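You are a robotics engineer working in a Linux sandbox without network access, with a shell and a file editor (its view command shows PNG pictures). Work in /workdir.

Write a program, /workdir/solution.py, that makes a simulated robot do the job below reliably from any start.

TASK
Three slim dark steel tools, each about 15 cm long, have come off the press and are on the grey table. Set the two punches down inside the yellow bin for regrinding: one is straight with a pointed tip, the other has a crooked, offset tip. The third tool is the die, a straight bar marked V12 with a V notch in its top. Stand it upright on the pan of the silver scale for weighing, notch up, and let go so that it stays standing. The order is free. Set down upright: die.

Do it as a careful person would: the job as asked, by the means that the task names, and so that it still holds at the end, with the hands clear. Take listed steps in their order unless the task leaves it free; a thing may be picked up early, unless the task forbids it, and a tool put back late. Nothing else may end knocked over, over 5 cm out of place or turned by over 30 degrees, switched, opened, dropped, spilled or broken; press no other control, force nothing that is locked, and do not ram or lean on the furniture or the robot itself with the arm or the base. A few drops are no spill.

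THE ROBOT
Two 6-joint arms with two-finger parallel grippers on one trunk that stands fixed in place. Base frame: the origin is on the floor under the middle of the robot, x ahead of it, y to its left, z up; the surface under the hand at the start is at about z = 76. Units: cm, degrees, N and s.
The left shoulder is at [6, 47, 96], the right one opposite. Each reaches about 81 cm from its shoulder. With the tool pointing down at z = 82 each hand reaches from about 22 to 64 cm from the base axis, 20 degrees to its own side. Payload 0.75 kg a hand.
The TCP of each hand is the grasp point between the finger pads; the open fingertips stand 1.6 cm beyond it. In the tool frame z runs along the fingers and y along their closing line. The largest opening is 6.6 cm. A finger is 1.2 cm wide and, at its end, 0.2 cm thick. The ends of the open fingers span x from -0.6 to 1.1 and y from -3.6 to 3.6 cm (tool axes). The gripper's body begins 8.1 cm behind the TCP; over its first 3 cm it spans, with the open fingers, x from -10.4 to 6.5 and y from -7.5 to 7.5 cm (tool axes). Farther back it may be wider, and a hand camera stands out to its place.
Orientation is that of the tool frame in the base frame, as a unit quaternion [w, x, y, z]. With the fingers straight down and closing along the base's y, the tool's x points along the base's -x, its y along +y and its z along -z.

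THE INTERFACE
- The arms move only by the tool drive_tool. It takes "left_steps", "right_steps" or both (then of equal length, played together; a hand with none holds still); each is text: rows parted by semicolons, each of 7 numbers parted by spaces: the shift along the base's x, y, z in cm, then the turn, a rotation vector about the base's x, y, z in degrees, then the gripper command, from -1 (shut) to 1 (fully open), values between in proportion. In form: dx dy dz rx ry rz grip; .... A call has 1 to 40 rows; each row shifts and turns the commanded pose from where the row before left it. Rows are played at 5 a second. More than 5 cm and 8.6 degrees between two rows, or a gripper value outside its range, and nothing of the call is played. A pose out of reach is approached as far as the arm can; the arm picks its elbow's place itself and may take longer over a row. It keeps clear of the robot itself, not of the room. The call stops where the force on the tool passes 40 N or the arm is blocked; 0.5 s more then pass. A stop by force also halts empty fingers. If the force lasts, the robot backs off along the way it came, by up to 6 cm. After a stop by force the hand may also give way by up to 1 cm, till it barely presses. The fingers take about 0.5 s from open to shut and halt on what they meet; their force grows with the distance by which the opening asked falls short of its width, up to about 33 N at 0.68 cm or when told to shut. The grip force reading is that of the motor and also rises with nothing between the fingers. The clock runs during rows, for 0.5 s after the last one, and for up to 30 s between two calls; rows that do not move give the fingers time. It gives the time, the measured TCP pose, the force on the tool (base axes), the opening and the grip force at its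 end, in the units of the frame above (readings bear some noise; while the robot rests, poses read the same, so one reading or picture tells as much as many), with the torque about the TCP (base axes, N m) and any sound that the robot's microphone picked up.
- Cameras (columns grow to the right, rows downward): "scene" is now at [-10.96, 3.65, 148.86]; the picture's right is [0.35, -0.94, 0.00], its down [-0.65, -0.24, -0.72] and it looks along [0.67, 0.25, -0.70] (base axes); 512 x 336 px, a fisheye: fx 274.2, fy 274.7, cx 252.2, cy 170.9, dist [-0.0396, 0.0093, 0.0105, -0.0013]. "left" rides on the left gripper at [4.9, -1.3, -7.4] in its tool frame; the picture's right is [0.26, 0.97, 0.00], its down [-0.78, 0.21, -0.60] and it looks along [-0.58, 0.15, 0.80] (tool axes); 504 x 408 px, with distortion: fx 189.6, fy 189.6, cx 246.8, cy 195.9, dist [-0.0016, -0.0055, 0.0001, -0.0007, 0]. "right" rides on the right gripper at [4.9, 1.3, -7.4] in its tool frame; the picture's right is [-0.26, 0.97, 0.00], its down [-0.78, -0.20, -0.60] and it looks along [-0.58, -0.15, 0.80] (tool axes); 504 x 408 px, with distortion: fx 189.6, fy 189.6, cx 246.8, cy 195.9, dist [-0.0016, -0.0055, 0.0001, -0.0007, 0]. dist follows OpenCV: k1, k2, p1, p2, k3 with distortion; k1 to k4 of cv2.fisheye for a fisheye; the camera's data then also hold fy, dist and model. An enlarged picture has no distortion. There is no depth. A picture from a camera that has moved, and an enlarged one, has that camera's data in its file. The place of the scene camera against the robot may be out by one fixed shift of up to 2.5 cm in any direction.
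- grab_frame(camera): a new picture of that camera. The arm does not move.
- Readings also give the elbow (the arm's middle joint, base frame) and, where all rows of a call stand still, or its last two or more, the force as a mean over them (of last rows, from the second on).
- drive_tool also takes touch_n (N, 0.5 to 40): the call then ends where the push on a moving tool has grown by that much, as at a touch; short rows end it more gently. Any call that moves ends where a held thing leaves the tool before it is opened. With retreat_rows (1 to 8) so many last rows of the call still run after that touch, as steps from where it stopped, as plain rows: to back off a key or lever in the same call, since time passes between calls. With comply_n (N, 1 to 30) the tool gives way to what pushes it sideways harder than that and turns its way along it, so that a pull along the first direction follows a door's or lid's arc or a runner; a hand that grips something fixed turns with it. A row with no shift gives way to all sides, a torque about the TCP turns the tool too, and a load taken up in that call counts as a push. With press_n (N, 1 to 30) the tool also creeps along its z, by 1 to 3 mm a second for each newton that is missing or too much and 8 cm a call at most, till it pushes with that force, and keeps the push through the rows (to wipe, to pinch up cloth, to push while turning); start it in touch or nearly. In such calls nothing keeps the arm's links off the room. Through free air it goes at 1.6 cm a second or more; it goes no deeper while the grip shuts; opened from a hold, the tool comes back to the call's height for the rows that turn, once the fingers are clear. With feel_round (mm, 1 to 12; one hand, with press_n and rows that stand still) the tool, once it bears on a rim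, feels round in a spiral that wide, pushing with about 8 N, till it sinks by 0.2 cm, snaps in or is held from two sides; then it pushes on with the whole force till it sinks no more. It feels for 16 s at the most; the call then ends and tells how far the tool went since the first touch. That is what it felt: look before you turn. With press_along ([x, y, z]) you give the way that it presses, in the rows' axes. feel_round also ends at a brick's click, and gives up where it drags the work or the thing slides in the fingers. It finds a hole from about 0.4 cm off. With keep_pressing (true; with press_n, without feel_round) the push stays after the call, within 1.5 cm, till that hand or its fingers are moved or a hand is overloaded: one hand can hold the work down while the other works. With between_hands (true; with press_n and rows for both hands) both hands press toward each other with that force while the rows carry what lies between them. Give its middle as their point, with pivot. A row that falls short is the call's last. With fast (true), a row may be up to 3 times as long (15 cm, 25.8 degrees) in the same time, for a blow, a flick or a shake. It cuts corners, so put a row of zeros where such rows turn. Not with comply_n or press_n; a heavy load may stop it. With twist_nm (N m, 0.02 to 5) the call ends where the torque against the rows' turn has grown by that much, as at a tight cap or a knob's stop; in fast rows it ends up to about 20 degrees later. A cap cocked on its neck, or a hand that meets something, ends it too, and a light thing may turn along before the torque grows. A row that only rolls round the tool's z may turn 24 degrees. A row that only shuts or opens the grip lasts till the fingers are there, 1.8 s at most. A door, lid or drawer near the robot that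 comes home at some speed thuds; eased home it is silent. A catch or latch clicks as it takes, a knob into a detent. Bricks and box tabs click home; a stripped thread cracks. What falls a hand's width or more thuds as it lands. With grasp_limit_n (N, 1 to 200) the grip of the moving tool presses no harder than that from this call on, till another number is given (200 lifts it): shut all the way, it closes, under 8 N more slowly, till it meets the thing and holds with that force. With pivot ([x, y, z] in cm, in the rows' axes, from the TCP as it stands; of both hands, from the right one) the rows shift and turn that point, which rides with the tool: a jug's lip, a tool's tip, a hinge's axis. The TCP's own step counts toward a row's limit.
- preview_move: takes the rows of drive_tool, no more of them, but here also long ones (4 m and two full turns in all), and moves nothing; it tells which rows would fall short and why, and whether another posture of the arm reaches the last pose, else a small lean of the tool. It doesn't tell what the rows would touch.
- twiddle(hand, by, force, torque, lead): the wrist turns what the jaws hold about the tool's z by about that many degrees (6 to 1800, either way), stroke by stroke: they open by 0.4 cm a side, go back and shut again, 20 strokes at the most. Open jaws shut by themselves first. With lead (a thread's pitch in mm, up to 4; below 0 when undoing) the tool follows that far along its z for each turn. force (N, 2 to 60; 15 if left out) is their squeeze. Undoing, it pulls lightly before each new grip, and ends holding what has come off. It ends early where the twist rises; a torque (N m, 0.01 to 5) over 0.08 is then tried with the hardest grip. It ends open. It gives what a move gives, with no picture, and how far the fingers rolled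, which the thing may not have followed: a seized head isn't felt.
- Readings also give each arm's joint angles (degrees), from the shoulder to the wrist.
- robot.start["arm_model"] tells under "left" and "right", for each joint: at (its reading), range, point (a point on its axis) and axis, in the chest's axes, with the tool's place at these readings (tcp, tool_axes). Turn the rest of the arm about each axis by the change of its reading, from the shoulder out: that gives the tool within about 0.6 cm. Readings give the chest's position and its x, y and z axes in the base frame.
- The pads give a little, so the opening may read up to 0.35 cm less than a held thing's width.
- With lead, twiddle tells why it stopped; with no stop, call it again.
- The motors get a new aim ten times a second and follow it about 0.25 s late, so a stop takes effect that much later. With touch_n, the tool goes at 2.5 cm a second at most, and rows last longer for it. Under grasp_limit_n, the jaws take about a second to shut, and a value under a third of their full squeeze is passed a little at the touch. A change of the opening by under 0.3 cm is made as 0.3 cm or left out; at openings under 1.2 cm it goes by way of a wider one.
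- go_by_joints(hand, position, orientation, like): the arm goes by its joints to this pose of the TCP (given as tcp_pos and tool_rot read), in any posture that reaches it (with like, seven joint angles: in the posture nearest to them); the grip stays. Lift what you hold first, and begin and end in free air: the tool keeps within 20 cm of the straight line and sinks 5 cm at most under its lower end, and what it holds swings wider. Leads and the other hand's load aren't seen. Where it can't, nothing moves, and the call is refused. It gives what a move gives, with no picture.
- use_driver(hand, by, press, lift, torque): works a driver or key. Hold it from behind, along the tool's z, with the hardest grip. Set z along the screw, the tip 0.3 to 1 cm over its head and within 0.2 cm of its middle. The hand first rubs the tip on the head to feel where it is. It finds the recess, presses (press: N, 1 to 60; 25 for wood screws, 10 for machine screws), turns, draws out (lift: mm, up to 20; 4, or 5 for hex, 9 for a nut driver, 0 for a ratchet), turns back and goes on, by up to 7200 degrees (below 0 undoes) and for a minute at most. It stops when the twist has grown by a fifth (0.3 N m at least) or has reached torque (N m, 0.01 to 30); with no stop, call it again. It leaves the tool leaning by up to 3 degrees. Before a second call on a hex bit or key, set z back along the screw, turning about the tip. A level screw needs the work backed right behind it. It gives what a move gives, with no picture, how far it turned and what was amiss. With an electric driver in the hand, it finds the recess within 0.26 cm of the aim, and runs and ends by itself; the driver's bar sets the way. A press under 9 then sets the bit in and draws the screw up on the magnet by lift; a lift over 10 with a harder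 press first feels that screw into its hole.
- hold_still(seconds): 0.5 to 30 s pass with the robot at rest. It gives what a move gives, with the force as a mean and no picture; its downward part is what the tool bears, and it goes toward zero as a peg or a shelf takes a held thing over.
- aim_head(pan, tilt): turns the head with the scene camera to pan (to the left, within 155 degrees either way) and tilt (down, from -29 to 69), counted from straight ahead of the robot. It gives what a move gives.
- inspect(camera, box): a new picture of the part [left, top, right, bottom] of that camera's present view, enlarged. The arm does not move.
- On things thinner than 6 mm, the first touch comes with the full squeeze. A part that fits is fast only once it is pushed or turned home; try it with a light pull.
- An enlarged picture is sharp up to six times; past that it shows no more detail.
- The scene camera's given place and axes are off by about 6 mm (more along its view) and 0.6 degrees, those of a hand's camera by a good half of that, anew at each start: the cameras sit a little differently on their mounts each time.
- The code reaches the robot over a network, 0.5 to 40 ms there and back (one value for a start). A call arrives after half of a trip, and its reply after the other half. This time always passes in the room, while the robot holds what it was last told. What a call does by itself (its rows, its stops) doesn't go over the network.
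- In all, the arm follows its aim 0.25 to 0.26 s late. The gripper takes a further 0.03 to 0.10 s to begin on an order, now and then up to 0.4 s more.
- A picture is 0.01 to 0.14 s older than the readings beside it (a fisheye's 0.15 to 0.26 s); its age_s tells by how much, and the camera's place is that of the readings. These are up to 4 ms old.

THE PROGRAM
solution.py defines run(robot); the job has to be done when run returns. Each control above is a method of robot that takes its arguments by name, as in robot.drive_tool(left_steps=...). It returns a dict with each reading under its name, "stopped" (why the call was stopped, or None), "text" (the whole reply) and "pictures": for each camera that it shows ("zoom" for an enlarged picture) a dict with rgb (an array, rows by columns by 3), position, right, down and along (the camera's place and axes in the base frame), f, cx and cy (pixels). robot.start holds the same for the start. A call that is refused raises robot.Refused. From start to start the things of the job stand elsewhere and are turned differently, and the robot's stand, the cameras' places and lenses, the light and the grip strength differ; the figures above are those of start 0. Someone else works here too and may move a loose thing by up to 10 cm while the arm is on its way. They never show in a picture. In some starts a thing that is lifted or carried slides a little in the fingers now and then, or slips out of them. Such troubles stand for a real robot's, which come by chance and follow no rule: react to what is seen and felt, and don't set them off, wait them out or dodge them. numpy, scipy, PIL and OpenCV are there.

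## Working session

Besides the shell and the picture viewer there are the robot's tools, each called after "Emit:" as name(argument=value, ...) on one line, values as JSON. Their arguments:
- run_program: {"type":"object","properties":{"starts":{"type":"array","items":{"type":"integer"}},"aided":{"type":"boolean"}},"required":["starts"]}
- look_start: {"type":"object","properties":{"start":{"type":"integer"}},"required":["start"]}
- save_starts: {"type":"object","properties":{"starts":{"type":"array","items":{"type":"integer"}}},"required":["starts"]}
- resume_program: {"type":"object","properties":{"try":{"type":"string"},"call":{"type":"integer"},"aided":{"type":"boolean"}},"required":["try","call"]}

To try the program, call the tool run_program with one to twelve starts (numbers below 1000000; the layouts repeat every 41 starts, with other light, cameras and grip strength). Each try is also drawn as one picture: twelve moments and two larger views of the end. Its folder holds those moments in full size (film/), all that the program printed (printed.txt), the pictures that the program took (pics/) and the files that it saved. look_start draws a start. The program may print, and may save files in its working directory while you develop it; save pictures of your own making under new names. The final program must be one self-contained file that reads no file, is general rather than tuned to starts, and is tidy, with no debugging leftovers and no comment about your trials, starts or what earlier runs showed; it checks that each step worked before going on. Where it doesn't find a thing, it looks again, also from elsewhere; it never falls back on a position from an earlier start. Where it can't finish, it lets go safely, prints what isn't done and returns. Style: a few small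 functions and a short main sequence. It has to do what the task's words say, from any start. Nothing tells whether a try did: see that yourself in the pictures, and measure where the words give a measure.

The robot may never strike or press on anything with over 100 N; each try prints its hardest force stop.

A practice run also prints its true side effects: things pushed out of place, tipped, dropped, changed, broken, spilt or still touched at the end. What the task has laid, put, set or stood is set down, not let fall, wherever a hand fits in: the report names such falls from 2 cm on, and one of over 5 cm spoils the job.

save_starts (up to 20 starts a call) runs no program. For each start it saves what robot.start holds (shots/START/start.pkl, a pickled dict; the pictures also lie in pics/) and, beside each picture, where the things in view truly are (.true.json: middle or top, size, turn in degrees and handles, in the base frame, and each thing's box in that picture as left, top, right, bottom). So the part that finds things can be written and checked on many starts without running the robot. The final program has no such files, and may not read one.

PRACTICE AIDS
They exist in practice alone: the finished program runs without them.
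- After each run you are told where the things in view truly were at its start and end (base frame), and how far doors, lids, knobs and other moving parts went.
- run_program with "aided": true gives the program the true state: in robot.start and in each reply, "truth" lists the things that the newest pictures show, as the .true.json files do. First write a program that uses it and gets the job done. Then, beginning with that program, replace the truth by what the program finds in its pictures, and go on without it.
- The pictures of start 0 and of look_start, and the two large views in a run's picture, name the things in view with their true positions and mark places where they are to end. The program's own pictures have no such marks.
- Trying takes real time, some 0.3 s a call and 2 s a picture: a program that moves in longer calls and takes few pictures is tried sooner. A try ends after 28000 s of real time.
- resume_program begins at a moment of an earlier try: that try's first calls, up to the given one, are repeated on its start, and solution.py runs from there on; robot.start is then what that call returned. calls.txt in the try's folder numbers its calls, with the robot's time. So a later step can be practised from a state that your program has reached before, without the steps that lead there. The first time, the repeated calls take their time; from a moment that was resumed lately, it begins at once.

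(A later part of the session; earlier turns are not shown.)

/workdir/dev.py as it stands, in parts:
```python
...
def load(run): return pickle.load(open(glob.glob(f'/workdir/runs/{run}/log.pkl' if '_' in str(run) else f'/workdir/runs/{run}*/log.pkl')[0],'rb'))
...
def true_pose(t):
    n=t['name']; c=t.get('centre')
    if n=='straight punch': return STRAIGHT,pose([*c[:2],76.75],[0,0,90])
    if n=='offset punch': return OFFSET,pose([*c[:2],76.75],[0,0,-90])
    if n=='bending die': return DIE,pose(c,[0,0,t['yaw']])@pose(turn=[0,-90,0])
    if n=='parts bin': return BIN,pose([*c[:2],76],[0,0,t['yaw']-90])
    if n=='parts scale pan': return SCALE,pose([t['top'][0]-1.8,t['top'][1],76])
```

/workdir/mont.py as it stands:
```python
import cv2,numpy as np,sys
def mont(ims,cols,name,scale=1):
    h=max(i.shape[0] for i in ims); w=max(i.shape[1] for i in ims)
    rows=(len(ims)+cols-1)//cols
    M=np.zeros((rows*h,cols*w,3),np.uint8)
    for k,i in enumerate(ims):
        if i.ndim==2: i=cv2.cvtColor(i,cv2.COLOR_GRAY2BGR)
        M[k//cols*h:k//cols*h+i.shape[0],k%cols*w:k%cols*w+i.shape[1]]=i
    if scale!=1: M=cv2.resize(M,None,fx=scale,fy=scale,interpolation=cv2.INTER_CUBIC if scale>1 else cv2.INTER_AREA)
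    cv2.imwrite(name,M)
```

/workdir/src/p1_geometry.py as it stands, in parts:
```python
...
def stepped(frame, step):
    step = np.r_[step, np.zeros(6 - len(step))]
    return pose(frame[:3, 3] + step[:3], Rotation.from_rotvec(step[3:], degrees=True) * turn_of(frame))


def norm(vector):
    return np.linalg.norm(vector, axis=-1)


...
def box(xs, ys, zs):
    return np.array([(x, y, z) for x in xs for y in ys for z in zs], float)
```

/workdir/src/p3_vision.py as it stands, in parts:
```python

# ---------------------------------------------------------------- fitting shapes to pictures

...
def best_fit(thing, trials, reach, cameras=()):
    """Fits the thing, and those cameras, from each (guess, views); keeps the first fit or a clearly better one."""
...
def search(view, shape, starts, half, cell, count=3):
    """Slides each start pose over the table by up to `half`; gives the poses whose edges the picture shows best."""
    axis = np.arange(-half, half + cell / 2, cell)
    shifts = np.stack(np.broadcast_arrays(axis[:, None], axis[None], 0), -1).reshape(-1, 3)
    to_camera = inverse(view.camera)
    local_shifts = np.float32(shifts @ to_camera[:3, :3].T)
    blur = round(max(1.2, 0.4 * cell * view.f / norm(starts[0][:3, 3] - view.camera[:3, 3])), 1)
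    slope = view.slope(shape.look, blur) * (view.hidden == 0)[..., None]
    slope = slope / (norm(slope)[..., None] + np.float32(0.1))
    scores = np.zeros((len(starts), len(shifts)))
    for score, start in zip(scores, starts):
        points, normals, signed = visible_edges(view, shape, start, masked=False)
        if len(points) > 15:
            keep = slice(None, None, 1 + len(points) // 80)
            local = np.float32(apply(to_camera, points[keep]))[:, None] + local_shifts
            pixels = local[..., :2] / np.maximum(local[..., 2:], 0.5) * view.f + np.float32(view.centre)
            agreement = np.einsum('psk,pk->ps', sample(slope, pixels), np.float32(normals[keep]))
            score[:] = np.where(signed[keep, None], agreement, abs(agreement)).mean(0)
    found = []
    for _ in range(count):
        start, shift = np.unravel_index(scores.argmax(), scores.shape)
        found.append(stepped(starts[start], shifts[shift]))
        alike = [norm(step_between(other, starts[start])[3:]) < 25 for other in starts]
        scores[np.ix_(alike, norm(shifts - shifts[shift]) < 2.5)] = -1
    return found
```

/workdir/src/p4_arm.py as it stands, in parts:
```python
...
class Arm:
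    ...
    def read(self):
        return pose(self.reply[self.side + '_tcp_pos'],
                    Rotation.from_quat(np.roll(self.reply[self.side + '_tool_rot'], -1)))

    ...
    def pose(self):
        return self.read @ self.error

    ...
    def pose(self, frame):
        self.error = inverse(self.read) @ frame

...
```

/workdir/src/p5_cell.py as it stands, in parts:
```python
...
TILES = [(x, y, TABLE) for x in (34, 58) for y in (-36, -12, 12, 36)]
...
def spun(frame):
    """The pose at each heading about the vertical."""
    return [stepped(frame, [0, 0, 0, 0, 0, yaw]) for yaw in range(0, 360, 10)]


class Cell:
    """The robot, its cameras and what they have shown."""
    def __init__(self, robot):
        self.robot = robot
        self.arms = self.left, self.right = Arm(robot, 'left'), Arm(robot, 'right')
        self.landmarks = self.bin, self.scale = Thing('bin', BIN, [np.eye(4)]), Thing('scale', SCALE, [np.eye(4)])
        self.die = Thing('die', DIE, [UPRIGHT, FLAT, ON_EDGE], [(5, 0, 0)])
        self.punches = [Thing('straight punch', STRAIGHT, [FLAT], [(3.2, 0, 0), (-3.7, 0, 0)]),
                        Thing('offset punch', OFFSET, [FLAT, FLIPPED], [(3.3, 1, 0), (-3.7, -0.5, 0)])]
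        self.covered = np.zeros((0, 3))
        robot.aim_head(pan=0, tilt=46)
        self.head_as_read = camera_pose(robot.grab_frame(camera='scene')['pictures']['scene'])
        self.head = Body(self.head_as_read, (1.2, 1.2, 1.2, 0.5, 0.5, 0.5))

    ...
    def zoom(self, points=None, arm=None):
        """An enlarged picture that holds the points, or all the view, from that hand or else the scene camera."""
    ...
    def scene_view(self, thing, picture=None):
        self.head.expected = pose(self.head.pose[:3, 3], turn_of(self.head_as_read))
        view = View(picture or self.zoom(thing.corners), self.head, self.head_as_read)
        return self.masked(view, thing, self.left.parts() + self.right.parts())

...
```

View /tmp/a.jpg

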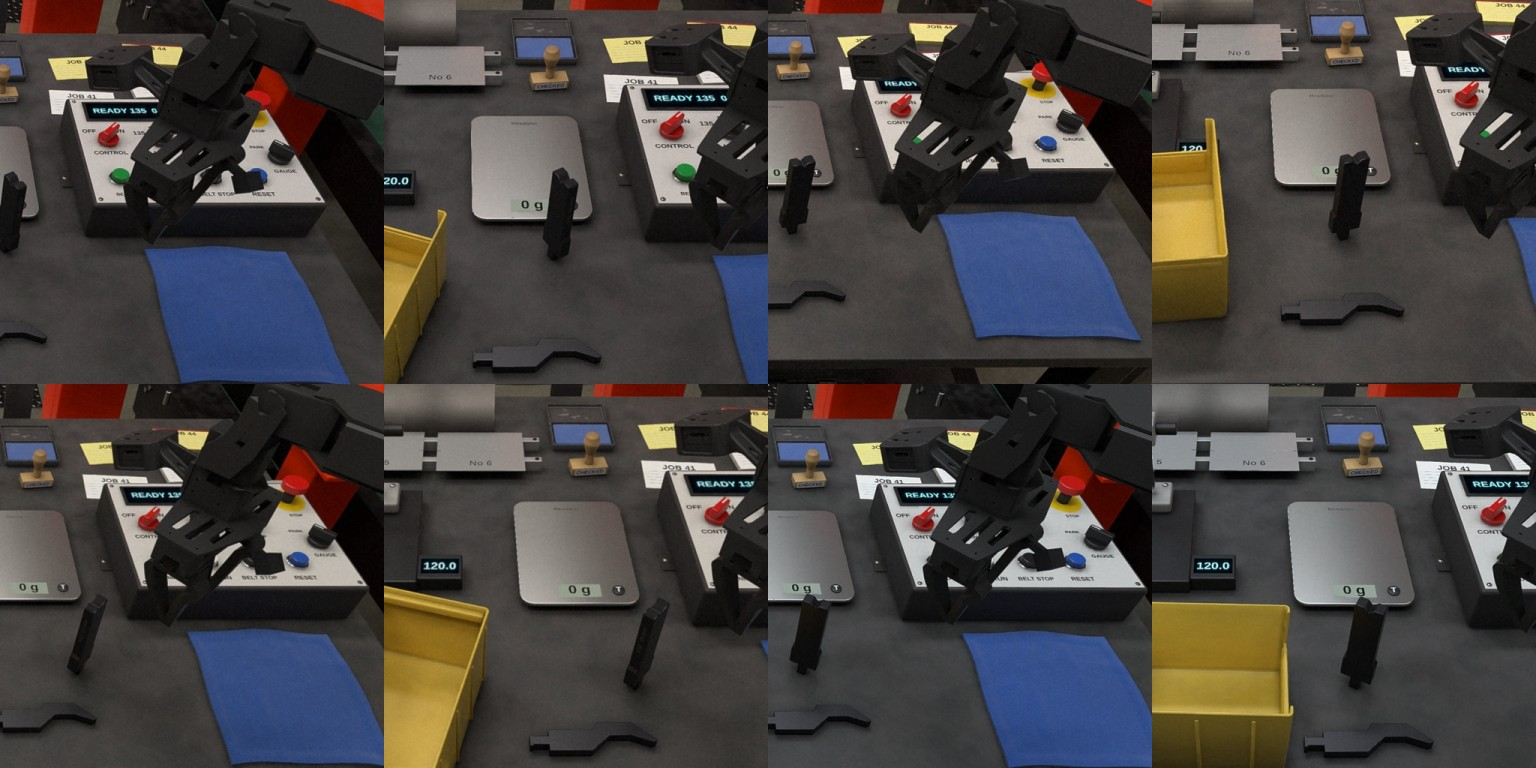

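```bash
cd /workdir
cat > rep.py <<'EOF'
from dev import *
def dec(o): return dict(o,pictures={n:dict(p,rgb=cv2.imdecode(p['rgb'],1) if p['rgb'].ndim<3 else p['rgb']) for n,p in o['pictures'].items()})
class Stub:
    """serves recorded pictures between calls first..last, nearest box first"""
    def __init__(s,L): s.L=L; s.start=L[0][2]; s.span=(1,len(L))
    def aim_head(s,**k): pass
    def grab_frame(s,**k): return dec([o for n,_,o in s.L if n=='grab_frame'][0])
    def inspect(s,camera,box):
        c=[(np.abs(np.subtract(k['box'],box)).sum(),i) for i,(n,k,o) in enumerate(s.L) if n=='inspect' and k['camera']==camera and s.span[0]<=i<=s.span[1]]
        if not c: c=[(-i,i) for i,(n,k,o) in enumerate(s.L) if n=='inspect' and k['camera']==camera and i<=s.span[1]]
        return dec(s.L[min(c)[1]][2])
def truth_at(L,n):
    T={}
    for _,_,o in L[:n+1]:
        for t in o.get('truth') or []: T[t['name']]=t
    return T
def at_call(L,n,last):
    c=Cell(Stub(L)); c.robot.span=(n+1,last)
    for a in c.arms: a.reply=L[n][2]
    return c
def restore(L,k):
    c=Cell(Stub(L)); c.robot.span=(k['first'],k['last']); c.head.pose=k['head']
    N={t.name:t for t in (*c.landmarks,c.die,*c.punches)}
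    for n,(p,d) in k['things'].items(): N[n].pose=N[n].expected=p; N[n].doubt=d
    for a in c.arms:
        a.reply,a.error,a.bias,l,a.opening=k['arms'][a.side]; a.load=N[l] if l else None; N[a.side]=a
    return c,[N[x] for x in k['args']]
def looks(run): return pickle.load(open(f'/workdir/runs/{run}/looks.pkl','rb'))
EOF
python3 - <<'EOF'
def sub(path, old, new):
    s=open(path).read(); assert s.count(old)==1,(path,old[:50],s.count(old)); open(path,'w').write(s.replace(old,new))
p='src/p3_vision.py'
sub(p,"gives the poses whose edges the picture shows best.","gives the (score, pose) that the picture shows best.")
sub(p,"found.append(stepped(starts[start], shifts[shift]))","found.append((scores.max(), stepped(starts[start], shifts[shift])))")
EOF
cat > t12.py <<'EOF'
from rep import *
import sys
for run in sys.argv[1:]:
    L=load(run); c=at_call(L,4,12); T=truth_at(L,12)
    pics=[c.zoom(place + box((-19, 19), (-19, 19), (0, 6))) for place in TILES]; s=run[4:]
    for t,name in ((c.bin,'parts bin'),(c.scale,'parts scale pan'),(c.die,'bending die'),(c.punches[0],'straight punch'),(c.punches[1],'offset punch')):
        tp=true_pose(T[name])[1]; cand=[]; t.pose=None
        for p,place in zip(pics,TILES):
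            v=c.scene_view(t,p); starts=[x for st in t.stances for x in spun(pose(place)@st)]
            cand+=[(sc,g,v) for sc,g in search(v,t.shape,starts,13,1. if t in c.landmarks else .6)]
        res=[]
        for sc,g,v in sorted(cand,key=lambda x:-x[0])[:12]:
            h=c.head.pose; m=best_fit(t,[(g,[v])],10,[c.head] if t is c.bin else []); res.append((norm((t.pose-tp)[:2,3])<4 and abs(t.pose[2,0]-tp[2,0])<.1,sc,m,t.pose,c.head.pose)); c.head.pose=h
        good=[r for r in res if r[0]]; bad=[r for r in res if not r[0]]
        b=max(good,key=lambda r:r[2]); t.pose,c.head.pose=b[3:]
        s+=' | %.2f %.2f (%.2f %.2f)'%(b[1],b[2],max([r[1] for r in bad],default=0),max([r[2] for r in bad],default=0))
    print(s,flush=True)
EOF
export OMP_NUM_THREADS=1 OPENBLAS_NUM_THREADS=1; python3 t12.py 013_start14 013_start17 013_start2 010_start1 >/tmp/a & python3 t12.py 013_start9 013_start0 013_start5 009_start4 > /tmp/b; wait; cat /tmp/a /tmp/b
```

```text
start14 | 0.83 0.80 (0.42 0.38) | 0.83 0.54 (0.59 0.63) | 0.73 0.77 (0.50 0.46) | 0.69 0.78 (0.48 0.42) | 0.62 0.74 (0.49 0.41)
start17 | 0.45 0.79 (0.39 0.39) | 0.81 0.51 (0.47 0.44) | 0.72 0.66 (0.55 0.53) | 0.59 0.68 (0.46 0.42) | 0.66 0.72 (0.47 0.39)
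start2 | 0.60 0.76 (0.24 0.35) | 0.81 0.56 (0.58 0.51) | 0.73 0.77 (0.50 0.43) | 0.63 0.78 (0.56 0.46) | 0.65 0.72 (0.54 0.41)
start1 | 0.82 0.81 (0.32 0.34) | 0.71 0.61 (0.58 0.59) | 0.70 0.80 (0.51 0.42) | 0.61 0.79 (0.58 0.44) | 0.61 0.75 (0.48 0.41)Traceback (most recent call last):
  File "/workdir/t12.py", line 15, in <module>
    b=max(good,key=lambda r:r[2]); t.pose,c.head.pose=b[3:]
ValueError: max() iterable argument is empty
```

```bash
cd /workdir && wc -l src/*.py && cat mk.sh && cat src/p1_geometry.py src/p2_shapes.py
```

```text
   60 src/p1_geometry.py
   66 src/p2_shapes.py
  175 src/p3_vision.py
  181 src/p4_arm.py
  200 src/p5_cell.py
  133 src/p6_plans.py
  204 src/p7_job.py
 1019 total
#!/bin/bash
# mk.sh exp.py : experiment on top of src p1..p3 ; mk.sh dev : whole program with logging ; mk.sh final
cd /workdir
case $1 in
 final) cat src/p*.py > solution.py;;
 dev) cat src/p*.py devwrap.py > solution.py;;
 *) cat src/p[123]*.py exp_common.py $1 devwrap.py > solution.py;;
esac
python3 -c "import ast;ast.parse(open('solution.py').read())"
import cv2
import numpy as np
from scipy.spatial import ConvexHull
from scipy.spatial.transform import Rotation

TABLE = 76.0
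UP = np.array([0.0, 0.0, 1.0])


# ---------------------------------------------------------------- poses (4 x 4 matrices, cm and degrees)

def pose(at=(0, 0, 0), turn=(0, 0, 0)):
    """The pose at a place, turned by a rotation or a rotation vector. Stacks of either give a stack of poses."""
    matrix = (turn if isinstance(turn, Rotation) else Rotation.from_rotvec(turn, degrees=True)).as_matrix()
    out = np.zeros(np.broadcast_shapes(np.shape(at)[:-1], matrix.shape[:-2]) + (4, 4))
    out[..., :3, :3], out[..., :3, 3], out[..., 3, 3] = matrix, at, 1
    return out


def turn_of(frame):
    return Rotation.from_matrix(frame[..., :3, :3])


def apply(frame, points):
    shift = frame[:3, 3] if frame.ndim == 2 else frame[:, None, :3, 3]
    return np.asarray(points) @ frame[..., :3, :3].swapaxes(-1, -2) + shift


def inverse(frame):
    return np.linalg.inv(frame)


def step_between(start, end):
    """Shift and rotation vector, in base axes, that take one pose to the other."""
    return np.r_[end[:3, 3] - start[:3, 3], (turn_of(end) * turn_of(start).inv()).as_rotvec(degrees=True)]


def stepped(frame, step):
    step = np.r_[step, np.zeros(6 - len(step))]
    return pose(frame[:3, 3] + step[:3], Rotation.from_rotvec(step[3:], degrees=True) * turn_of(frame))


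def norm(vector):
    return np.linalg.norm(vector, axis=-1)


def unit(vector):
    return vector / np.maximum(norm(vector), 1e-9)[..., None]


def excess(value, limit):
    return np.maximum(value - limit, 0)


def bearing(vector):
    return np.degrees(np.arctan2(vector[..., 1], vector[..., 0]))


def box(xs, ys, zs):
    return np.array([(x, y, z) for x in xs for y in ys for z in zs], float)


# ---------------------------------------------------------------- shapes

class Shape:
    """Flat faces with points along their edges. `look` is 'dark', 'bright' or 'yellow' against the table."""

    def __init__(self, faces, look, spacing):
        self.faces = [np.array(face, float) for face in faces]
        self.look = look
        self.normals = np.array([unit(np.cross(f, np.roll(f, -1, 0)).sum(0)) for f in self.faces])
        self.middles = np.array([face.mean(0) for face in self.faces])
        self.corners = np.unique(np.vstack(self.faces), axis=0)
        edges = {tuple(sorted((tuple(a), tuple(b)))) for f in self.faces for a, b in zip(f, np.roll(f, -1, 0))}
        points, tangents = [], []
        for a, b in np.array(sorted(edges)):
            count = round(norm(b - a) / spacing)
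            points += [a + (b - a) * (i + 0.5) / count for i in range(count)]
            tangents += [unit(b - a)] * count
        self.points, self.tangents = np.array(points), np.array(tangents)


def prism(outline, low, high):
    """The faces of a counter-clockwise outline drawn out along z; the two caps come last."""
    sides = [[(*a, low), (*b, low), (*b, high), (*a, high)] for a, b in zip(outline, outline[1:] + outline[:1])]
    return sides + [[(*p, low) for p in outline[::-1]], [(*p, high) for p in outline]]


def mirrored(half):
    return [(x, -y) for x, y in half] + [(x, y) for x, y in half[::-1] if y]


def rounded_rectangle(length, width, radius):
    return [(np.sign(np.cos(mid)) * (length / 2 - radius) + radius * np.cos(mid + arc),
             np.sign(np.sin(mid)) * (width / 2 - radius) + radius * np.sin(mid + arc))
            for mid in np.radians([45, 135, 225, 315]) for arc in np.radians([-45, -15, 15, 45])]


def bin_faces():
    """A stacking bin with its low front at +x; each wall is seen from both sides."""
    (x, y), cut = BIN_HALF, 0.35
    rim = [(x, y - 1.2), (x, y - cut), (x - cut, y), (cut - x, y), (-x, y - cut)]
    rim += [(a, -b) for a, b in rim[::-1]]
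    foot = [(a - 0.2 * np.sign(a), b - 0.2 * np.sign(b), 0) for a, b in rim]
    faces = [[foot[i], foot[i + 1], (*rim[i + 1], BIN_HEIGHT), (*rim[i], BIN_HEIGHT)] for i in range(len(rim) - 1)]
    faces += [[foot[-1], foot[0], (*rim[0], BIN_FRONT), (*rim[-1], BIN_FRONT)], foot[::-1]]
    return faces + [face[::-1] for face in faces]


BIN_HALF, BIN_HEIGHT, BIN_FRONT, BIN_FLOOR = np.array([11.75, 7.5]), 12.5, 6.5, 0.4
HALF_THICK, PAN_HEIGHT = 0.75, 1.8
# The tools' x runs from the tang to the tip or the notch, their z through the thickness.
STRAIGHT = Shape(prism(mirrored([(-7.8, 1), (-6.85, 1), (-6.85, .5), (-5, .5), (-5, 1.4), (-2.4, 1.4), (-2.05, 1.1),
                                 (5.4, 1.1), (7.8, 0)]), -HALF_THICK, HALF_THICK), 'dark', 0.5)
OFFSET = Shape(prism([(-7.5, -1.2), (-7.1, -1.2), (-7.1, -1), (-5.25, -1), (-5.25, -1.9), (-.25, -1.9), (1.95, .1),
                      (4.55, .1), (7, -.85), (7.5, -.55), (4.75, 1.9), (.55, 1.9), (0, .9), (-5.25, .9), (-5.25, 0),
                      (-7.1, 0), (-7.1, .2), (-7.5, .2)], -HALF_THICK, HALF_THICK), 'dark', 0.5)
DIE = Shape(prism(mirrored([(-7.5, .65), (-5.5, .65), (-5.5, 2), (-2.5, 2), (-1.5, 1.7), (7.5, 1.7), (7.5, .6),
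                            (6.9, 0)]), -HALF_THICK, HALF_THICK), 'dark', 0.5)
SCALE = Shape(prism(rounded_rectangle(22, 17, 2.0), PAN_HEIGHT - 0.5, PAN_HEIGHT), 'bright', 0.7)
BIN = Shape(bin_faces(), 'yellow', 1.0)

FLAT = pose([0, 0, HALF_THICK])
FLIPPED = FLAT @ pose(turn=[180, 0, 0])
UPRIGHT = pose([0, 0, 7.5], [0, -90, 0])
ON_EDGE = pose([0, 0, 1.85], [90, 0, 0])
```

```bash
cd /workdir && cat src/p3_vision.py
```

```text
# ---------------------------------------------------------------- fitting shapes to pictures

HIDDEN = 9


class Body:
    """A pose that a fit may move away from where it is expected, within `doubt` (cm and degrees, base axes)."""

    def __init__(self, expected, doubt, shape=None):
        self.pose, self.expected, self.doubt, self.shape = expected, expected, doubt, shape


class View:
    """An enlarged picture, taken by a camera that rides on the body `carrier`."""

    def __init__(self, picture, carrier, carrier_as_read):
        self.f, self.centre = picture['f'], np.array([picture['cx'], picture['cy']])
        self.carrier, self.mount = carrier, inverse(carrier_as_read) @ camera_pose(picture)
        self.rgb = picture['rgb'].astype(np.float32)
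        self.hidden = np.zeros(self.rgb.shape[:2], np.uint8)
        self.slopes = {}

    @property
    def camera(self):
        return self.carrier.pose @ self.mount

    def pixels(self, points):
        local = apply(inverse(self.camera), points)
        return local[..., :2] / np.maximum(local[..., 2:], 0.5) * self.f + self.centre

    def paint(self, canvas, points, value):
        corners = np.clip(self.pixels(points), -2e4, 2e4)
        cv2.fillPoly(canvas, [np.int32(corners * 16)], value, shift=4)

    def slope(self, look, blur):
        """The gradient of the picture as that look shows in it, in contrast per blur length."""
        if (look, blur) not in self.slopes:
            red, green, blue = np.moveaxis(self.rgb, -1, 0)
            if look == 'yellow':
                image = np.clip(np.log((np.minimum(red, green * 1.2) + 12) / (blue + 12)), 0.15, 0.75)
            else:
                image = np.log((red + green + blue) / 3 + 15)
            image = cv2.GaussianBlur(image, (0, 0), blur)
            self.slopes[look, blur] = np.dstack(np.gradient(image)[::-1]) * np.float32(2.5 * blur)
        return self.slopes[look, blur]


def camera_pose(picture):
    axes = np.transpose([picture['right'], picture['down'], picture['along']])
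    return pose(picture['position'], Rotation.from_matrix(axes))


def sample(image, pixels, outside=0, mode=cv2.INTER_LINEAR):
    return cv2.remap(image, np.float32(pixels), None, mode, borderValue=outside)


def visible_edges(view, shape, frame, masked=True):
    """Edge points that the view shows: places, picture normals toward the brighter side, and if that side is known."""
    eye = apply(inverse(frame), view.camera[:3, 3])
    facing = np.flatnonzero(((eye - shape.middles) * shape.normals).sum(1) > 0)
    tones = np.zeros(view.hidden.shape, np.int16)
    for i in sorted(facing, key=lambda i: (len(shape.faces[i]) > 4, -norm(eye - shape.middles[i]))):
        shiny = frame[2, :3] @ shape.normals[i] > 0.6
        view.paint(tones, apply(frame, shape.faces[i]), 2 if shape.look != 'dark' else 1 if shiny else -2)
    if masked:
        tones[view.hidden > 0] = HIDDEN
    points = apply(frame, shape.points)
    pixels = view.pixels(points)
    along = unit(view.pixels(points + 0.05 * shape.tangents @ frame[:3, :3].T) - pixels)
    normals = along[:, ::-1] * (1, -1)
    sides = pixels[:, None] + normals[:, None] * [[1.5], [-1.5]]
    ahead, behind = sample(tones, sides, HIDDEN, cv2.INTER_NEAREST).T
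    seen = (ahead != behind) & (ahead != HIDDEN) & (behind != HIDDEN) & (apply(inverse(view.camera), points)[:, 2] > 2)
    return points[seen], (normals * np.sign(ahead - behind)[:, None])[seen], (abs(ahead - behind) > 1)[seen]


def edge_offsets(view, body, reach):
    """For each visible edge point, how many pixels away the picture has that edge, and how clearly."""
    points, normals, signed = visible_edges(view, body.shape, body.pose)
    if not len(points):
        return points, normals, np.zeros(0), np.zeros(0)
    span = np.linspace(-1, 1, 21)
    probes = view.pixels(points)[:, None] + normals[:, None] * (span * reach)[:, None]
    blur = 1.2 if reach < 8 else 2.0
    contrast = (sample(view.slope(body.shape.look, blur), probes) * normals[:, None]).sum(-1)
    contrast = np.where(signed[:, None], np.maximum(contrast, 0), abs(contrast))
    contrast[sample(view.hidden, probes, 1, cv2.INTER_NEAREST) > 0] = 0
    best = np.clip(np.argmax(np.sqrt(contrast) * (1 - 0.5 * span ** 2), 1), 1, len(span) - 2)
    rows = np.arange(len(best))
    before, peak, after = (contrast[rows, best + i] for i in (-1, 0, 1))
    between = np.clip((after - before) / np.maximum(2 * (2 * peak - before - after), 1e-6), -1, 1)
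    return points, normals, (span[best] + 0.1 * between) * reach, peak ** 2 / (peak ** 2 + 0.08 ** 2)


def bodies_in(sights):
    return list(dict.fromkeys(body for view, thing in sights for body in (view.carrier, thing)))


def fit(sights, reach, bodies=None):
    """Moves the bodies, or all things and cameras, till the edges of each (view, thing) lie on those in the picture."""
    bodies = bodies or bodies_in(sights)
    inverse_doubt = 1 / np.concatenate([body.doubt for body in bodies])
    for reach in np.r_[np.geomspace(reach, 3, 9), 3, 3]:
        normal = np.diag(inverse_doubt ** 2)
        wish = np.concatenate([step_between(body.pose, body.expected) for body in bodies]) * inverse_doubt ** 2
        for view, thing in sights:
            points, normals, offsets, clarity = edge_offsets(view, thing, reach)
            local = apply(inverse(view.camera), points)
            pull = np.c_[normals, -(normals * local[:, :2]).sum(1) / local[:, 2]] * view.f / local[:, 2:]
            pull = pull @ view.camera[:3, :3].T
            rows = np.hstack([np.c_[pull, np.radians(np.cross(points - body.pose[:3, 3], pull))]
                              * ((body is thing) - (body is view.carrier)) for body in bodies])
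            weights = clarity / (1 + (offsets / (0.3 * reach)) ** 2) / (0.5 * reach) ** 2
            normal += rows.T @ (rows * weights[:, None])
            wish += rows.T @ (weights * offsets)
        damping = np.tile([1, 1, 1, 0.05, 0.05, 0.05], len(bodies)) * 0.3
        for body, step in zip(bodies, np.linalg.solve(normal + np.diag(damping), wish).reshape(-1, 6)):
            body.pose = stepped(body.pose, step)


def match(sights):
    """The share of the visible edges that the pictures confirm; a few edge points count for little."""
    confirmed, total = 0, 15
    for view, thing in sights:
        points, _, offsets, clarity = edge_offsets(view, thing, 4.0)
        slack = 1 + 0.06 * view.f / norm(points - view.camera[:3, 3])
        confirmed, total = confirmed + (clarity / (1 + (offsets / slack) ** 4)).sum(), total + len(points)
    return confirmed / total


def best_fit(thing, trials, reach, cameras=()):
    """Fits the thing, and those cameras, from each (guess, views); keeps the first fit or a clearly better one."""
    bodies = [thing, *cameras]
    before, outcomes = [body.pose for body in bodies], []
    for guess, views in trials:
        for body, frame in zip(bodies, before):
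            body.pose = frame
        thing.pose = thing.expected = guess
        sights = [(view, thing) for view in views]
        fit(sights, reach, bodies)
        outcomes.append((match(sights), [body.pose for body in bodies]))
    score, after = max(outcomes, key=lambda outcome: outcome[0] + 0.03 * (outcome is outcomes[0]))
    for body, frame in zip(bodies, after):
        body.pose = frame
    thing.expected = thing.pose
    return score


def search(view, shape, starts, half, cell, count=3):
    """Slides each start pose over the table by up to `half`; gives the (score, pose) that the picture shows best."""
    axis = np.arange(-half, half + cell / 2, cell)
    shifts = np.stack(np.broadcast_arrays(axis[:, None], axis[None], 0), -1).reshape(-1, 3)
    to_camera = inverse(view.camera)
    local_shifts = np.float32(shifts @ to_camera[:3, :3].T)
    blur = round(max(1.2, 0.4 * cell * view.f / norm(starts[0][:3, 3] - view.camera[:3, 3])), 1)
    slope = view.slope(shape.look, blur) * (view.hidden == 0)[..., None]
    slope = slope / (norm(slope)[..., None] + np.float32(0.1))
    scores = np.zeros((len(starts), len(shifts)))
    for score, start in zip(scores, starts):
        points, normals, signed = visible_edges(view, shape, start, masked=False)
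        if len(points) > 15:
            keep = slice(None, None, 1 + len(points) // 80)
            local = np.float32(apply(to_camera, points[keep]))[:, None] + local_shifts
            pixels = local[..., :2] / np.maximum(local[..., 2:], 0.5) * view.f + np.float32(view.centre)
            agreement = np.einsum('psk,pk->ps', sample(slope, pixels), np.float32(normals[keep]))
            score[:] = np.where(signed[keep, None], agreement, abs(agreement)).mean(0)
    found = []
    for _ in range(count):
        start, shift = np.unravel_index(scores.argmax(), scores.shape)
        found.append((scores.max(), stepped(starts[start], shifts[shift])))
        alike = [norm(step_between(other, starts[start])[3:]) < 25 for other in starts]
        scores[np.ix_(alike, norm(shifts - shifts[shift]) < 2.5)] = -1
    return found
```

```bash
cd /workdir && cat src/p4_arm.py
```

```text
# ---------------------------------------------------------------- the arms

DOWN = pose(turn=[0, 180, 0])
ARM_LENGTH, EASY_REACH, HAND_LENGTH, WIDE_OPEN = 60.6, 54.5, 20.0, 6.6
TRAVEL_HEIGHT = TABLE + 25
FINGER = np.array([(x, y, z) for x, thickness, z in [(-.6, .3, 1.6), (1.1, .3, 1.6), (2.9, 2.2, -3.2), (2.9, 2.2, -4.5),
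                                                     (-2.3, 2.4, -5), (2.2, 3, -8.1), (-2.3, 3, -8.1)]
                   for y in (0, thickness)])
PAD = np.array([0.25, 0, 0.7])


class Trouble(Exception):
    """A step did not work; the job goes on with a new look."""


def tool_pose(at, heading, pitch=0.0, roll=0.0):
    """Fingers down with the camera looking toward `heading`, then pointed that way by `pitch` and rolled."""
    angles = np.stack(np.broadcast_arrays(heading, np.negative(pitch), roll), -1)
    return pose(at, Rotation.from_euler('ZYX', angles, degrees=True)) @ DOWN


def swung(held, angle):
    """A held thing's pose in the tool frame, once it has turned between the pads."""
    return pose(PAD, np.multiply.outer(angle, [0, 1, 0])) @ pose(-PAD) @ held


class Arm:
    """One arm. `pose` is where its tool truly is: the reading, put right by what the cameras last showed."""

    doubt = (0.6, 0.6, 0.6, 2.0, 2.0, 2.0)

    def __init__(self, robot, side):
        self.robot, self.side, self.sign = robot, side, 1 if side == 'left' else -1
        self.shoulder = np.add(robot.start['chest position'], robot.start['arm_model'][side]['point'][1])
        self.reply, self.error, self.bias = robot.start, np.eye(4), np.zeros(3)
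        self.opening, self.load, self.taken_at, self.picture = WIDE_OPEN, None, None, None
        self.expected = self.read
        self.mount = inverse(self.read) @ camera_pose(robot.start['pictures'][side])

    @property
    def read(self):
        return pose(self.reply[self.side + '_tcp_pos'],
                    Rotation.from_quat(np.roll(self.reply[self.side + '_tool_rot'], -1)))

    @property
    def pose(self):
        return self.read @ self.error

    @pose.setter
    def pose(self, frame):
        self.error = inverse(self.read) @ frame

    @property
    def width(self):
        return self.reply[self.side + '_grip_width']

    @property
    def held(self):
        return inverse(self.pose) @ self.load.pose

    def hand_parts(self, width):
        """The hand as convex parts in the tool frame: two fingers, rail, body and the two camera housings."""
        finger = FINGER + (0, width / 2, 0)
        return [finger, finger * (1, -1, 1), box((-2.6, 2.6), (-7.5, 7.5), (-10.6, -8.1)),
                box((-3, 3), (-3, 3), (-23, -10)), box((3.9, 6.3), (0, -2.5 * self.sign), (-9, -6.5)),
                box((-10.4, -5.5), (-2.3, 2.3), (-14, -9.3))]

    def parts(self):
        """Hand and links as convex parts in the base frame."""
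        joint = box(*[(-3.5, 3.5)] * 3)
        shoulder, elbow, wrist = self.shoulder, self.reply[self.side + '_elbow'], self.wrist(self.pose) + self.shoulder
        links = [np.vstack([joint + a, joint + b]) for a, b in ((shoulder, elbow), (elbow, wrist))]
        return [apply(self.pose, part) for part in self.hand_parts(self.width)] + links

    def wrist(self, tools):
        return tools[..., :3, 3] - HAND_LENGTH * tools[..., :3, 2] - self.shoulder

    def strain(self, tools):
        """How near a tool pose comes to the arm's full stretch, its joint limits or a straight wrist."""
        wrist = self.wrist(tools)
        distance = norm(wrist)
        steep = np.arccos(wrist[..., 2] / distance) + np.arccos(np.minimum(distance / ARM_LENGTH, 1))
        forearm = Rotation.from_euler('ZY', np.stack([bearing(wrist), np.degrees(steep)], -1), degrees=True)
        roll, bend, spin = abs((forearm.inv() * turn_of(tools)).as_euler('ZYZ', degrees=True)).T
        return (excess(distance, EASY_REACH) ** 2 / 2 + excess(22, distance) + excess(30, bend) ** 2 / 100
                + (excess(bend, 115) + excess(roll, 120) + excess(spin, 160)) / 4)

    def within_reach(self, tool, reach=EASY_REACH):
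        """The pose, leaned away from the shoulder as far as needed to keep the elbow bent."""
        axis = unit(np.cross(tool[:3, 3] - self.shoulder, UP))
        leaned = pose(tool[:3, 3], Rotation.from_rotvec(np.outer(np.arange(0, 60, 0.25), axis), degrees=True)
                      * turn_of(tool))
        return leaned[np.argmin(excess(norm(self.wrist(leaned)), reach + 1e-6))]

    def polar(self, tool):
        """Bearing and distance from the shoulder, height, and the tool's heading off that bearing, pitch and roll."""
        out = tool[:3, 3] - self.shoulder
        heading, dip, roll = turn_of(tool @ DOWN).as_euler('ZYX', degrees=True)
        return np.array([bearing(out), norm(out[:2]), tool[2, 3], (heading - bearing(out) + 180) % 360 - 180, -dip, roll])

    def from_polar(self, azimuth, distance, height, spin, pitch, roll):
        at = apply(pose([*self.shoulder[:2], height], azimuth * UP), [distance, 0, 0])
        return tool_pose(at, azimuth + spin, pitch, roll)

    def drive(self, steps, **options):
        """Plays the steps and tells if they all ran; a held thing rides along."""
        grip = 2 * self.opening / WIDE_OPEN - 1
        held = self.held if self.load else None
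        for first in range(0, len(steps), 40):
            rows = ';'.join(' '.join(f'{value:.4f}' for value in (*step, grip)) for step in steps[first:first + 40])
            try:
                self.reply = self.robot.drive_tool(**{self.side + '_steps': rows}, **options)
            except self.robot.Refused as refusal:
                raise Trouble(f'a move was refused: {refusal}') from refusal
            self.picture, self.bias = None, turn_of(self.error).as_rotvec(degrees=True)
            if self.load:
                self.load.pose = self.pose @ held
                if self.width < HALF_THICK:
                    lost, self.load, lost.pose = self.load, None, None
                    raise Trouble(f'the {lost.name} left the fingers')
            if self.reply['stopped']:
                return False
        return True

    def follow(self, path, speed, **options):
        """Moves through the tool poses at `speed` cm a row. Steps count from the reading, so sag stays made up for."""
        steps = []
        for start, end in zip([self.pose, *path], path):
            step = step_between(start, end)
            count = int(max(norm(step[:3]) / speed, norm(step[3:]) / min(3 * speed, 8))) + 1
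            steps += [step / count] * count
        return self.drive(steps, **options)

    def settle(self, target, slack=0.3):
        """Takes up what the soft joints lag behind."""
        for _ in range(4):
            miss = step_between(self.pose, target)
            near = norm(miss[:3]) < slack and norm(miss[3:]) < 5 * slack
            if near or not self.follow([stepped(self.pose, 0.8 * miss)], 0.5):
                break

    def feel_down(self, height):
        """Lowers the tool to that height or to a touch near it; a stop higher up comes from friction."""
        for touch in (8, 14, 20):
            self.follow([stepped(self.pose, (height - self.pose[2, 3]) * UP)], 0.15, touch_n=touch)
            if self.pose[2, 3] < height + 1.7:
                return
        raise Trouble(f'the {self.side} hand does not get down')

    def sweep(self, stops, speed):
        """Moves through the polar stops, round the shoulder."""
        reach = max(EASY_REACH, norm(self.wrist(self.from_polar(*stops[-1]))))
        path = []
        for start, end in zip([self.polar(self.pose), *stops], stops):
            change = abs(end - start)
            count = int(1.2 * max(norm(change[:3]) / speed, (change[0] + norm(change[3:])) / min(3 * speed, 8))) + 1
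            path += [self.within_reach(self.from_polar(*at), reach) for at in np.linspace(start, end, count + 1)[1:]]
        return self.follow(path, 1.3 * speed)

    def travel(self, target, height=TRAVEL_HEIGHT):
        """Up, round at the lesser reach, and down to the target. Friction alone can stop a move, so it tries again."""
        for speed in np.array([1, 0.5, 0.3]) * (2 if self.load else 3.5):
            start, end = self.polar(self.pose), self.polar(target)
            inner, outer = sorted((start, end), key=lambda stop: stop[1])
            over = [np.r_[stop[:2], max(stop[2], height), stop[3:]] for stop in (start, np.r_[outer[0], inner[1:]], end)]
            near = norm(step_between(self.pose, target)[:2]) < 3 and abs(end - start)[3:].max() < 20
            if self.sweep([end] if near else [*over, end], speed):
                return
        raise Trouble(f'the {self.side} arm was stopped on its way')

    def grip(self, opening):
        self.opening, self.load = opening, None
        if not any(self.drive(np.zeros((3, 6))) for _ in range(3)):
            raise Trouble(f'the {self.side} fingers were stopped')

    def park(self):
        home = self.from_polar(0, 26, TABLE + 30, 0, 0, 0)
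        if norm(step_between(self.pose, home)[:3]) > 5:
            self.travel(home)
```

```bash
cd /workdir && cat src/p5_cell.py
```

```text
# ---------------------------------------------------------------- finding things

RESTING = (2, 2, 0.01, 0.01, 0.01, 6)
LOOSE = (1.5, 1.5, 1.5, 8, 8, 8)
SEEN = 0.55
TILES = [(x, y, TABLE) for x in (34, 58) for y in (-36, -12, 12, 36)]


class Thing(Body):
    """`stances` are the ways it can rest; `holds` are points between parallel flanks, in its own frame."""

    def __init__(self, name, shape, stances, holds=()):
        super().__init__(None, RESTING, shape)
        self.name, self.stances, self.holds = name, stances, np.array(holds, float)

    @property
    def corners(self):
        return apply(self.pose, self.shape.corners)

    @property
    def middle(self):
        return apply(self.pose, self.shape.corners.mean(0))

    @property
    def stands(self):
        return self.pose is not None and self.pose[2, 0] > 0.9


def spun(frame):
    """The pose at each heading about the vertical."""
    return [stepped(frame, [0, 0, 0, 0, 0, yaw]) for yaw in range(0, 360, 10)]


class Cell:
    """The robot, its cameras and what they have shown."""

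    def __init__(self, robot):
        self.robot = robot
        self.arms = self.left, self.right = Arm(robot, 'left'), Arm(robot, 'right')
        self.landmarks = self.bin, self.scale = Thing('bin', BIN, [np.eye(4)]), Thing('scale', SCALE, [np.eye(4)])
        self.die = Thing('die', DIE, [UPRIGHT, FLAT, ON_EDGE], [(5, 0, 0)])
        self.punches = [Thing('straight punch', STRAIGHT, [FLAT], [(3.2, 0, 0), (-3.7, 0, 0)]),
                        Thing('offset punch', OFFSET, [FLAT, FLIPPED], [(3.3, 1, 0), (-3.7, -0.5, 0)])]
        self.covered = np.zeros((0, 3))
        robot.aim_head(pan=0, tilt=46)
        self.head_as_read = camera_pose(robot.grab_frame(camera='scene')['pictures']['scene'])
        self.head = Body(self.head_as_read, (1.2, 1.2, 1.2, 0.5, 0.5, 0.5))

    @property
    def pan(self):
        """The middle of the scale's pan."""
        return self.scale.pose[:3, 3] + (1.8, 0, PAN_HEIGHT)

    def other(self, arm):
        return self.left if arm is self.right else self.right

    def others(self, thing):
        """The other things whose places are known."""
        everything = *self.landmarks, self.die, *self.punches
        return [other for other in everything if other is not thing and other.pose is not None]

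    def zoom(self, points=None, arm=None):
        """An enlarged picture that holds the points, or all the view, from that hand or else the scene camera."""
        camera = arm.side if arm else 'scene'
        lens = self.robot.start['pictures'][camera]
        size = np.array(lens['rgb'].shape[1::-1])
        frame = [0, 0, *size]
        if points is not None:
            local = apply(inverse(arm.pose @ arm.mount if arm else self.head.pose), points)
            angle = np.arctan2(norm(local[:, :2]), local[:, 2])
            pixels = unit(local[:, :2]) * lens['f'] * (np.tan(angle) if arm else angle)[:, None]
            half = np.clip(np.ptp(pixels, axis=0).max() / 2 + 10, 43, 160)
            middle = np.clip((pixels.min(0) + pixels.max(0)) / 2 + (lens['cx'], lens['cy']), half, size - half)
            frame = [*(middle - half), *(middle + half)]
        return self.robot.inspect(camera=camera, box=[int(side) for side in frame])['pictures']['zoom']

    def scene_view(self, thing, picture=None):
        self.head.expected = pose(self.head.pose[:3, 3], turn_of(self.head_as_read))
        view = View(picture or self.zoom(thing.corners), self.head, self.head_as_read)
        return self.masked(view, thing, self.left.parts() + self.right.parts())

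    def hand_view(self, thing, arm):
        if arm.picture is None:
            arm.picture = self.zoom(arm=arm)
        arm.expected = arm.read @ pose(turn=0.8 * arm.bias)
        return self.masked(View(arm.picture, arm, arm.read), thing, arm.parts()[:3] + self.other(arm).parts())

    def masked(self, view, thing, parts):
        """Marks where those parts of the robot, and things in front, hide the thing."""
        eye = view.camera[:3, 3]
        for part in parts:
            if (apply(inverse(view.camera), part)[:, 2] > 1).any():
                outline = cv2.convexHull(np.float32(view.pixels(part)), returnPoints=False).ravel()
                view.paint(view.hidden, part[outline], 1)
        for other in self.others(thing) if thing.pose is not None else []:
            near, far = apply(inverse(other.pose), [eye, thing.middle])[:, None] - other.shape.middles
            between = (near * other.shape.normals).sum(1) * (far * other.shape.normals).sum(1) < 0
            for face, hides in zip(other.shape.faces, between):
                if hides or (thing in self.landmarks and other not in self.landmarks):
                    view.paint(view.hidden, apply(other.pose, face), 1)
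        view.hidden = cv2.dilate(view.hidden, cv2.getStructuringElement(cv2.MORPH_ELLIPSE, (11, 11)))
        return view

    def track(self, landmark):
        """Measures bin or scale with the scene camera, also if it has been moved; gives the view of it."""
        known, view = landmark.pose, self.scene_view(landmark)
        if best_fit(landmark, [(known, [view])], 8) < SEEN:
            wide = self.scene_view(landmark, self.zoom(landmark.middle + box((-22, 22), (-22, 22), (0,))))
            if best_fit(landmark, [(guess, [wide]) for guess in search(wide, landmark.shape, spun(known), 12, 1.0)], 12) > SEEN:
                return wide
            landmark.pose = landmark.expected = known
        return view

    def orient(self, *arms):
        """Finds by bin and scale how the cameras truly stand; gives the sights that show this."""
        sights = [(self.track(landmark), landmark) for landmark in self.landmarks]
        for arm in arms:
            from_hand = [(self.hand_view(landmark, arm), landmark) for landmark in self.landmarks]
            fit(from_hand[:1], 28, [arm])
            fit(from_hand, 14, [arm])
            sights += from_hand
        fit(sights, 8)
        return sights

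    def search_for(self, thing, places):
        """Searches round each (view, place) for the thing in any of its stances; tells if it is there."""
        thing.doubt, trials = RESTING, []
        for view, place in places:
            starts = [start for stance in thing.stances for start in spun(pose(place) @ stance)]
            cell = 1.0 if thing in self.landmarks else 0.6
            trials += [(guess, [view]) for guess in search(view, thing.shape, starts, 13, cell)]
        if best_fit(thing, trials, 10, [view.carrier] if thing is self.bin else []) < SEEN:
            thing.pose = None
        return thing.pose is not None

    def survey(self, *things):
        """Looks table and pan over with the scene camera; a thing that it misses is left without a pose."""
        pictures = [self.zoom(place + box((-19, 19), (-19, 19), (0, 6))) for place in TILES]
        for thing in things:
            thing.pose = None
            places = [(self.scene_view(thing, picture), place) for picture, place in zip(pictures, TILES)]
            if thing is self.die:
                places.append(self.pan_place())
            self.search_for(thing, places)

    def pan_place(self):
        return self.scene_view(self.die, self.zoom(self.pan + box((-12, 12), (-12, 12), (0, 15)))), self.pan

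    def scout(self, thing):
        """Seeks the thing with the hands' cameras, over one part of the table after the other."""
        for place in TILES:
            arm = self.left if place[1] > 0 else self.right
            self.other(arm).park()
            azimuth, distance, *_ = arm.polar(pose(place))
            arm.travel(arm.within_reach(arm.from_polar(azimuth, max(distance - 12, 26), TRAVEL_HEIGHT, 0, 10, 0)))
            if thing not in self.landmarks:
                self.orient(arm)
            if self.search_for(thing, [(self.hand_view(thing, arm), place)]):
                return arm.park()
        raise Trouble(f'the {thing.name} is nowhere to be seen')

    def look_at(self, thing, arm):
        """Measures a resting thing with the hand's camera, also if it has been moved; tells if it was seen."""
        support, known = self.orient(arm), thing.pose
        view = self.hand_view(thing, arm)
        guesses = [known, *search(view, thing.shape, spun(known), 11, 0.4)]
        best_fit(thing, [(guess, [view]) for guess in guesses], 10)
        fit(support + [(view, thing)], 6)
        if match([(view, thing)]) < SEEN:
            thing.pose = None
        return thing.pose is not None

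    def look_at_load(self, arm, *helpers):
        """Measures how the held thing sits; it may have slid or swung between the fingers."""
        thing, held = arm.load, arm.held
        for helper in helpers:
            helper.picture = self.zoom(np.r_[self.scale.corners, thing.corners], helper)
        support = self.orient(arm, *helpers)
        thing.pose, thing.doubt = arm.pose @ held, LOOSE
        views = [self.hand_view(thing, each) for each in (arm, *helpers)] + [self.scene_view(thing)]
        swings = [arm.pose @ swung(held, angle) for angle in sorted(range(-60, 61, 12), key=abs)]
        slides = [thing.pose @ pose([shift, 0, 0]) for shift in (-2.4, -1.2, 1.2, 2.4)]
        best_fit(thing, [(guess, views) for guess in swings + slides], 16)
        sights = [(view, thing) for view in views]
        fit(sights + support, 12)
        return match(sights)

    def look_in_bin(self, arm):
        """Notes which spots of the bin's floor are covered by steel; gives their area."""
        self.orient(arm)
        view = self.hand_view(self.bin, arm)
        spots = box(*(np.arange(1 - half, half - 0.9, 0.5) for half in BIN_HALF), (BIN_FLOOR + HALF_THICK,))
        pixels = view.pixels(apply(self.bin.pose, spots))[None]
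        red, green, blue = sample(view.rgb, pixels)[0].T
        shown = sample(view.hidden, pixels, 1, cv2.INTER_NEAREST)[0] == 0
        yellow = red - blue
        self.covered = spots[shown & (yellow < 0.35 * np.median(yellow[shown]))]
        return 0.25 * len(self.covered)
```

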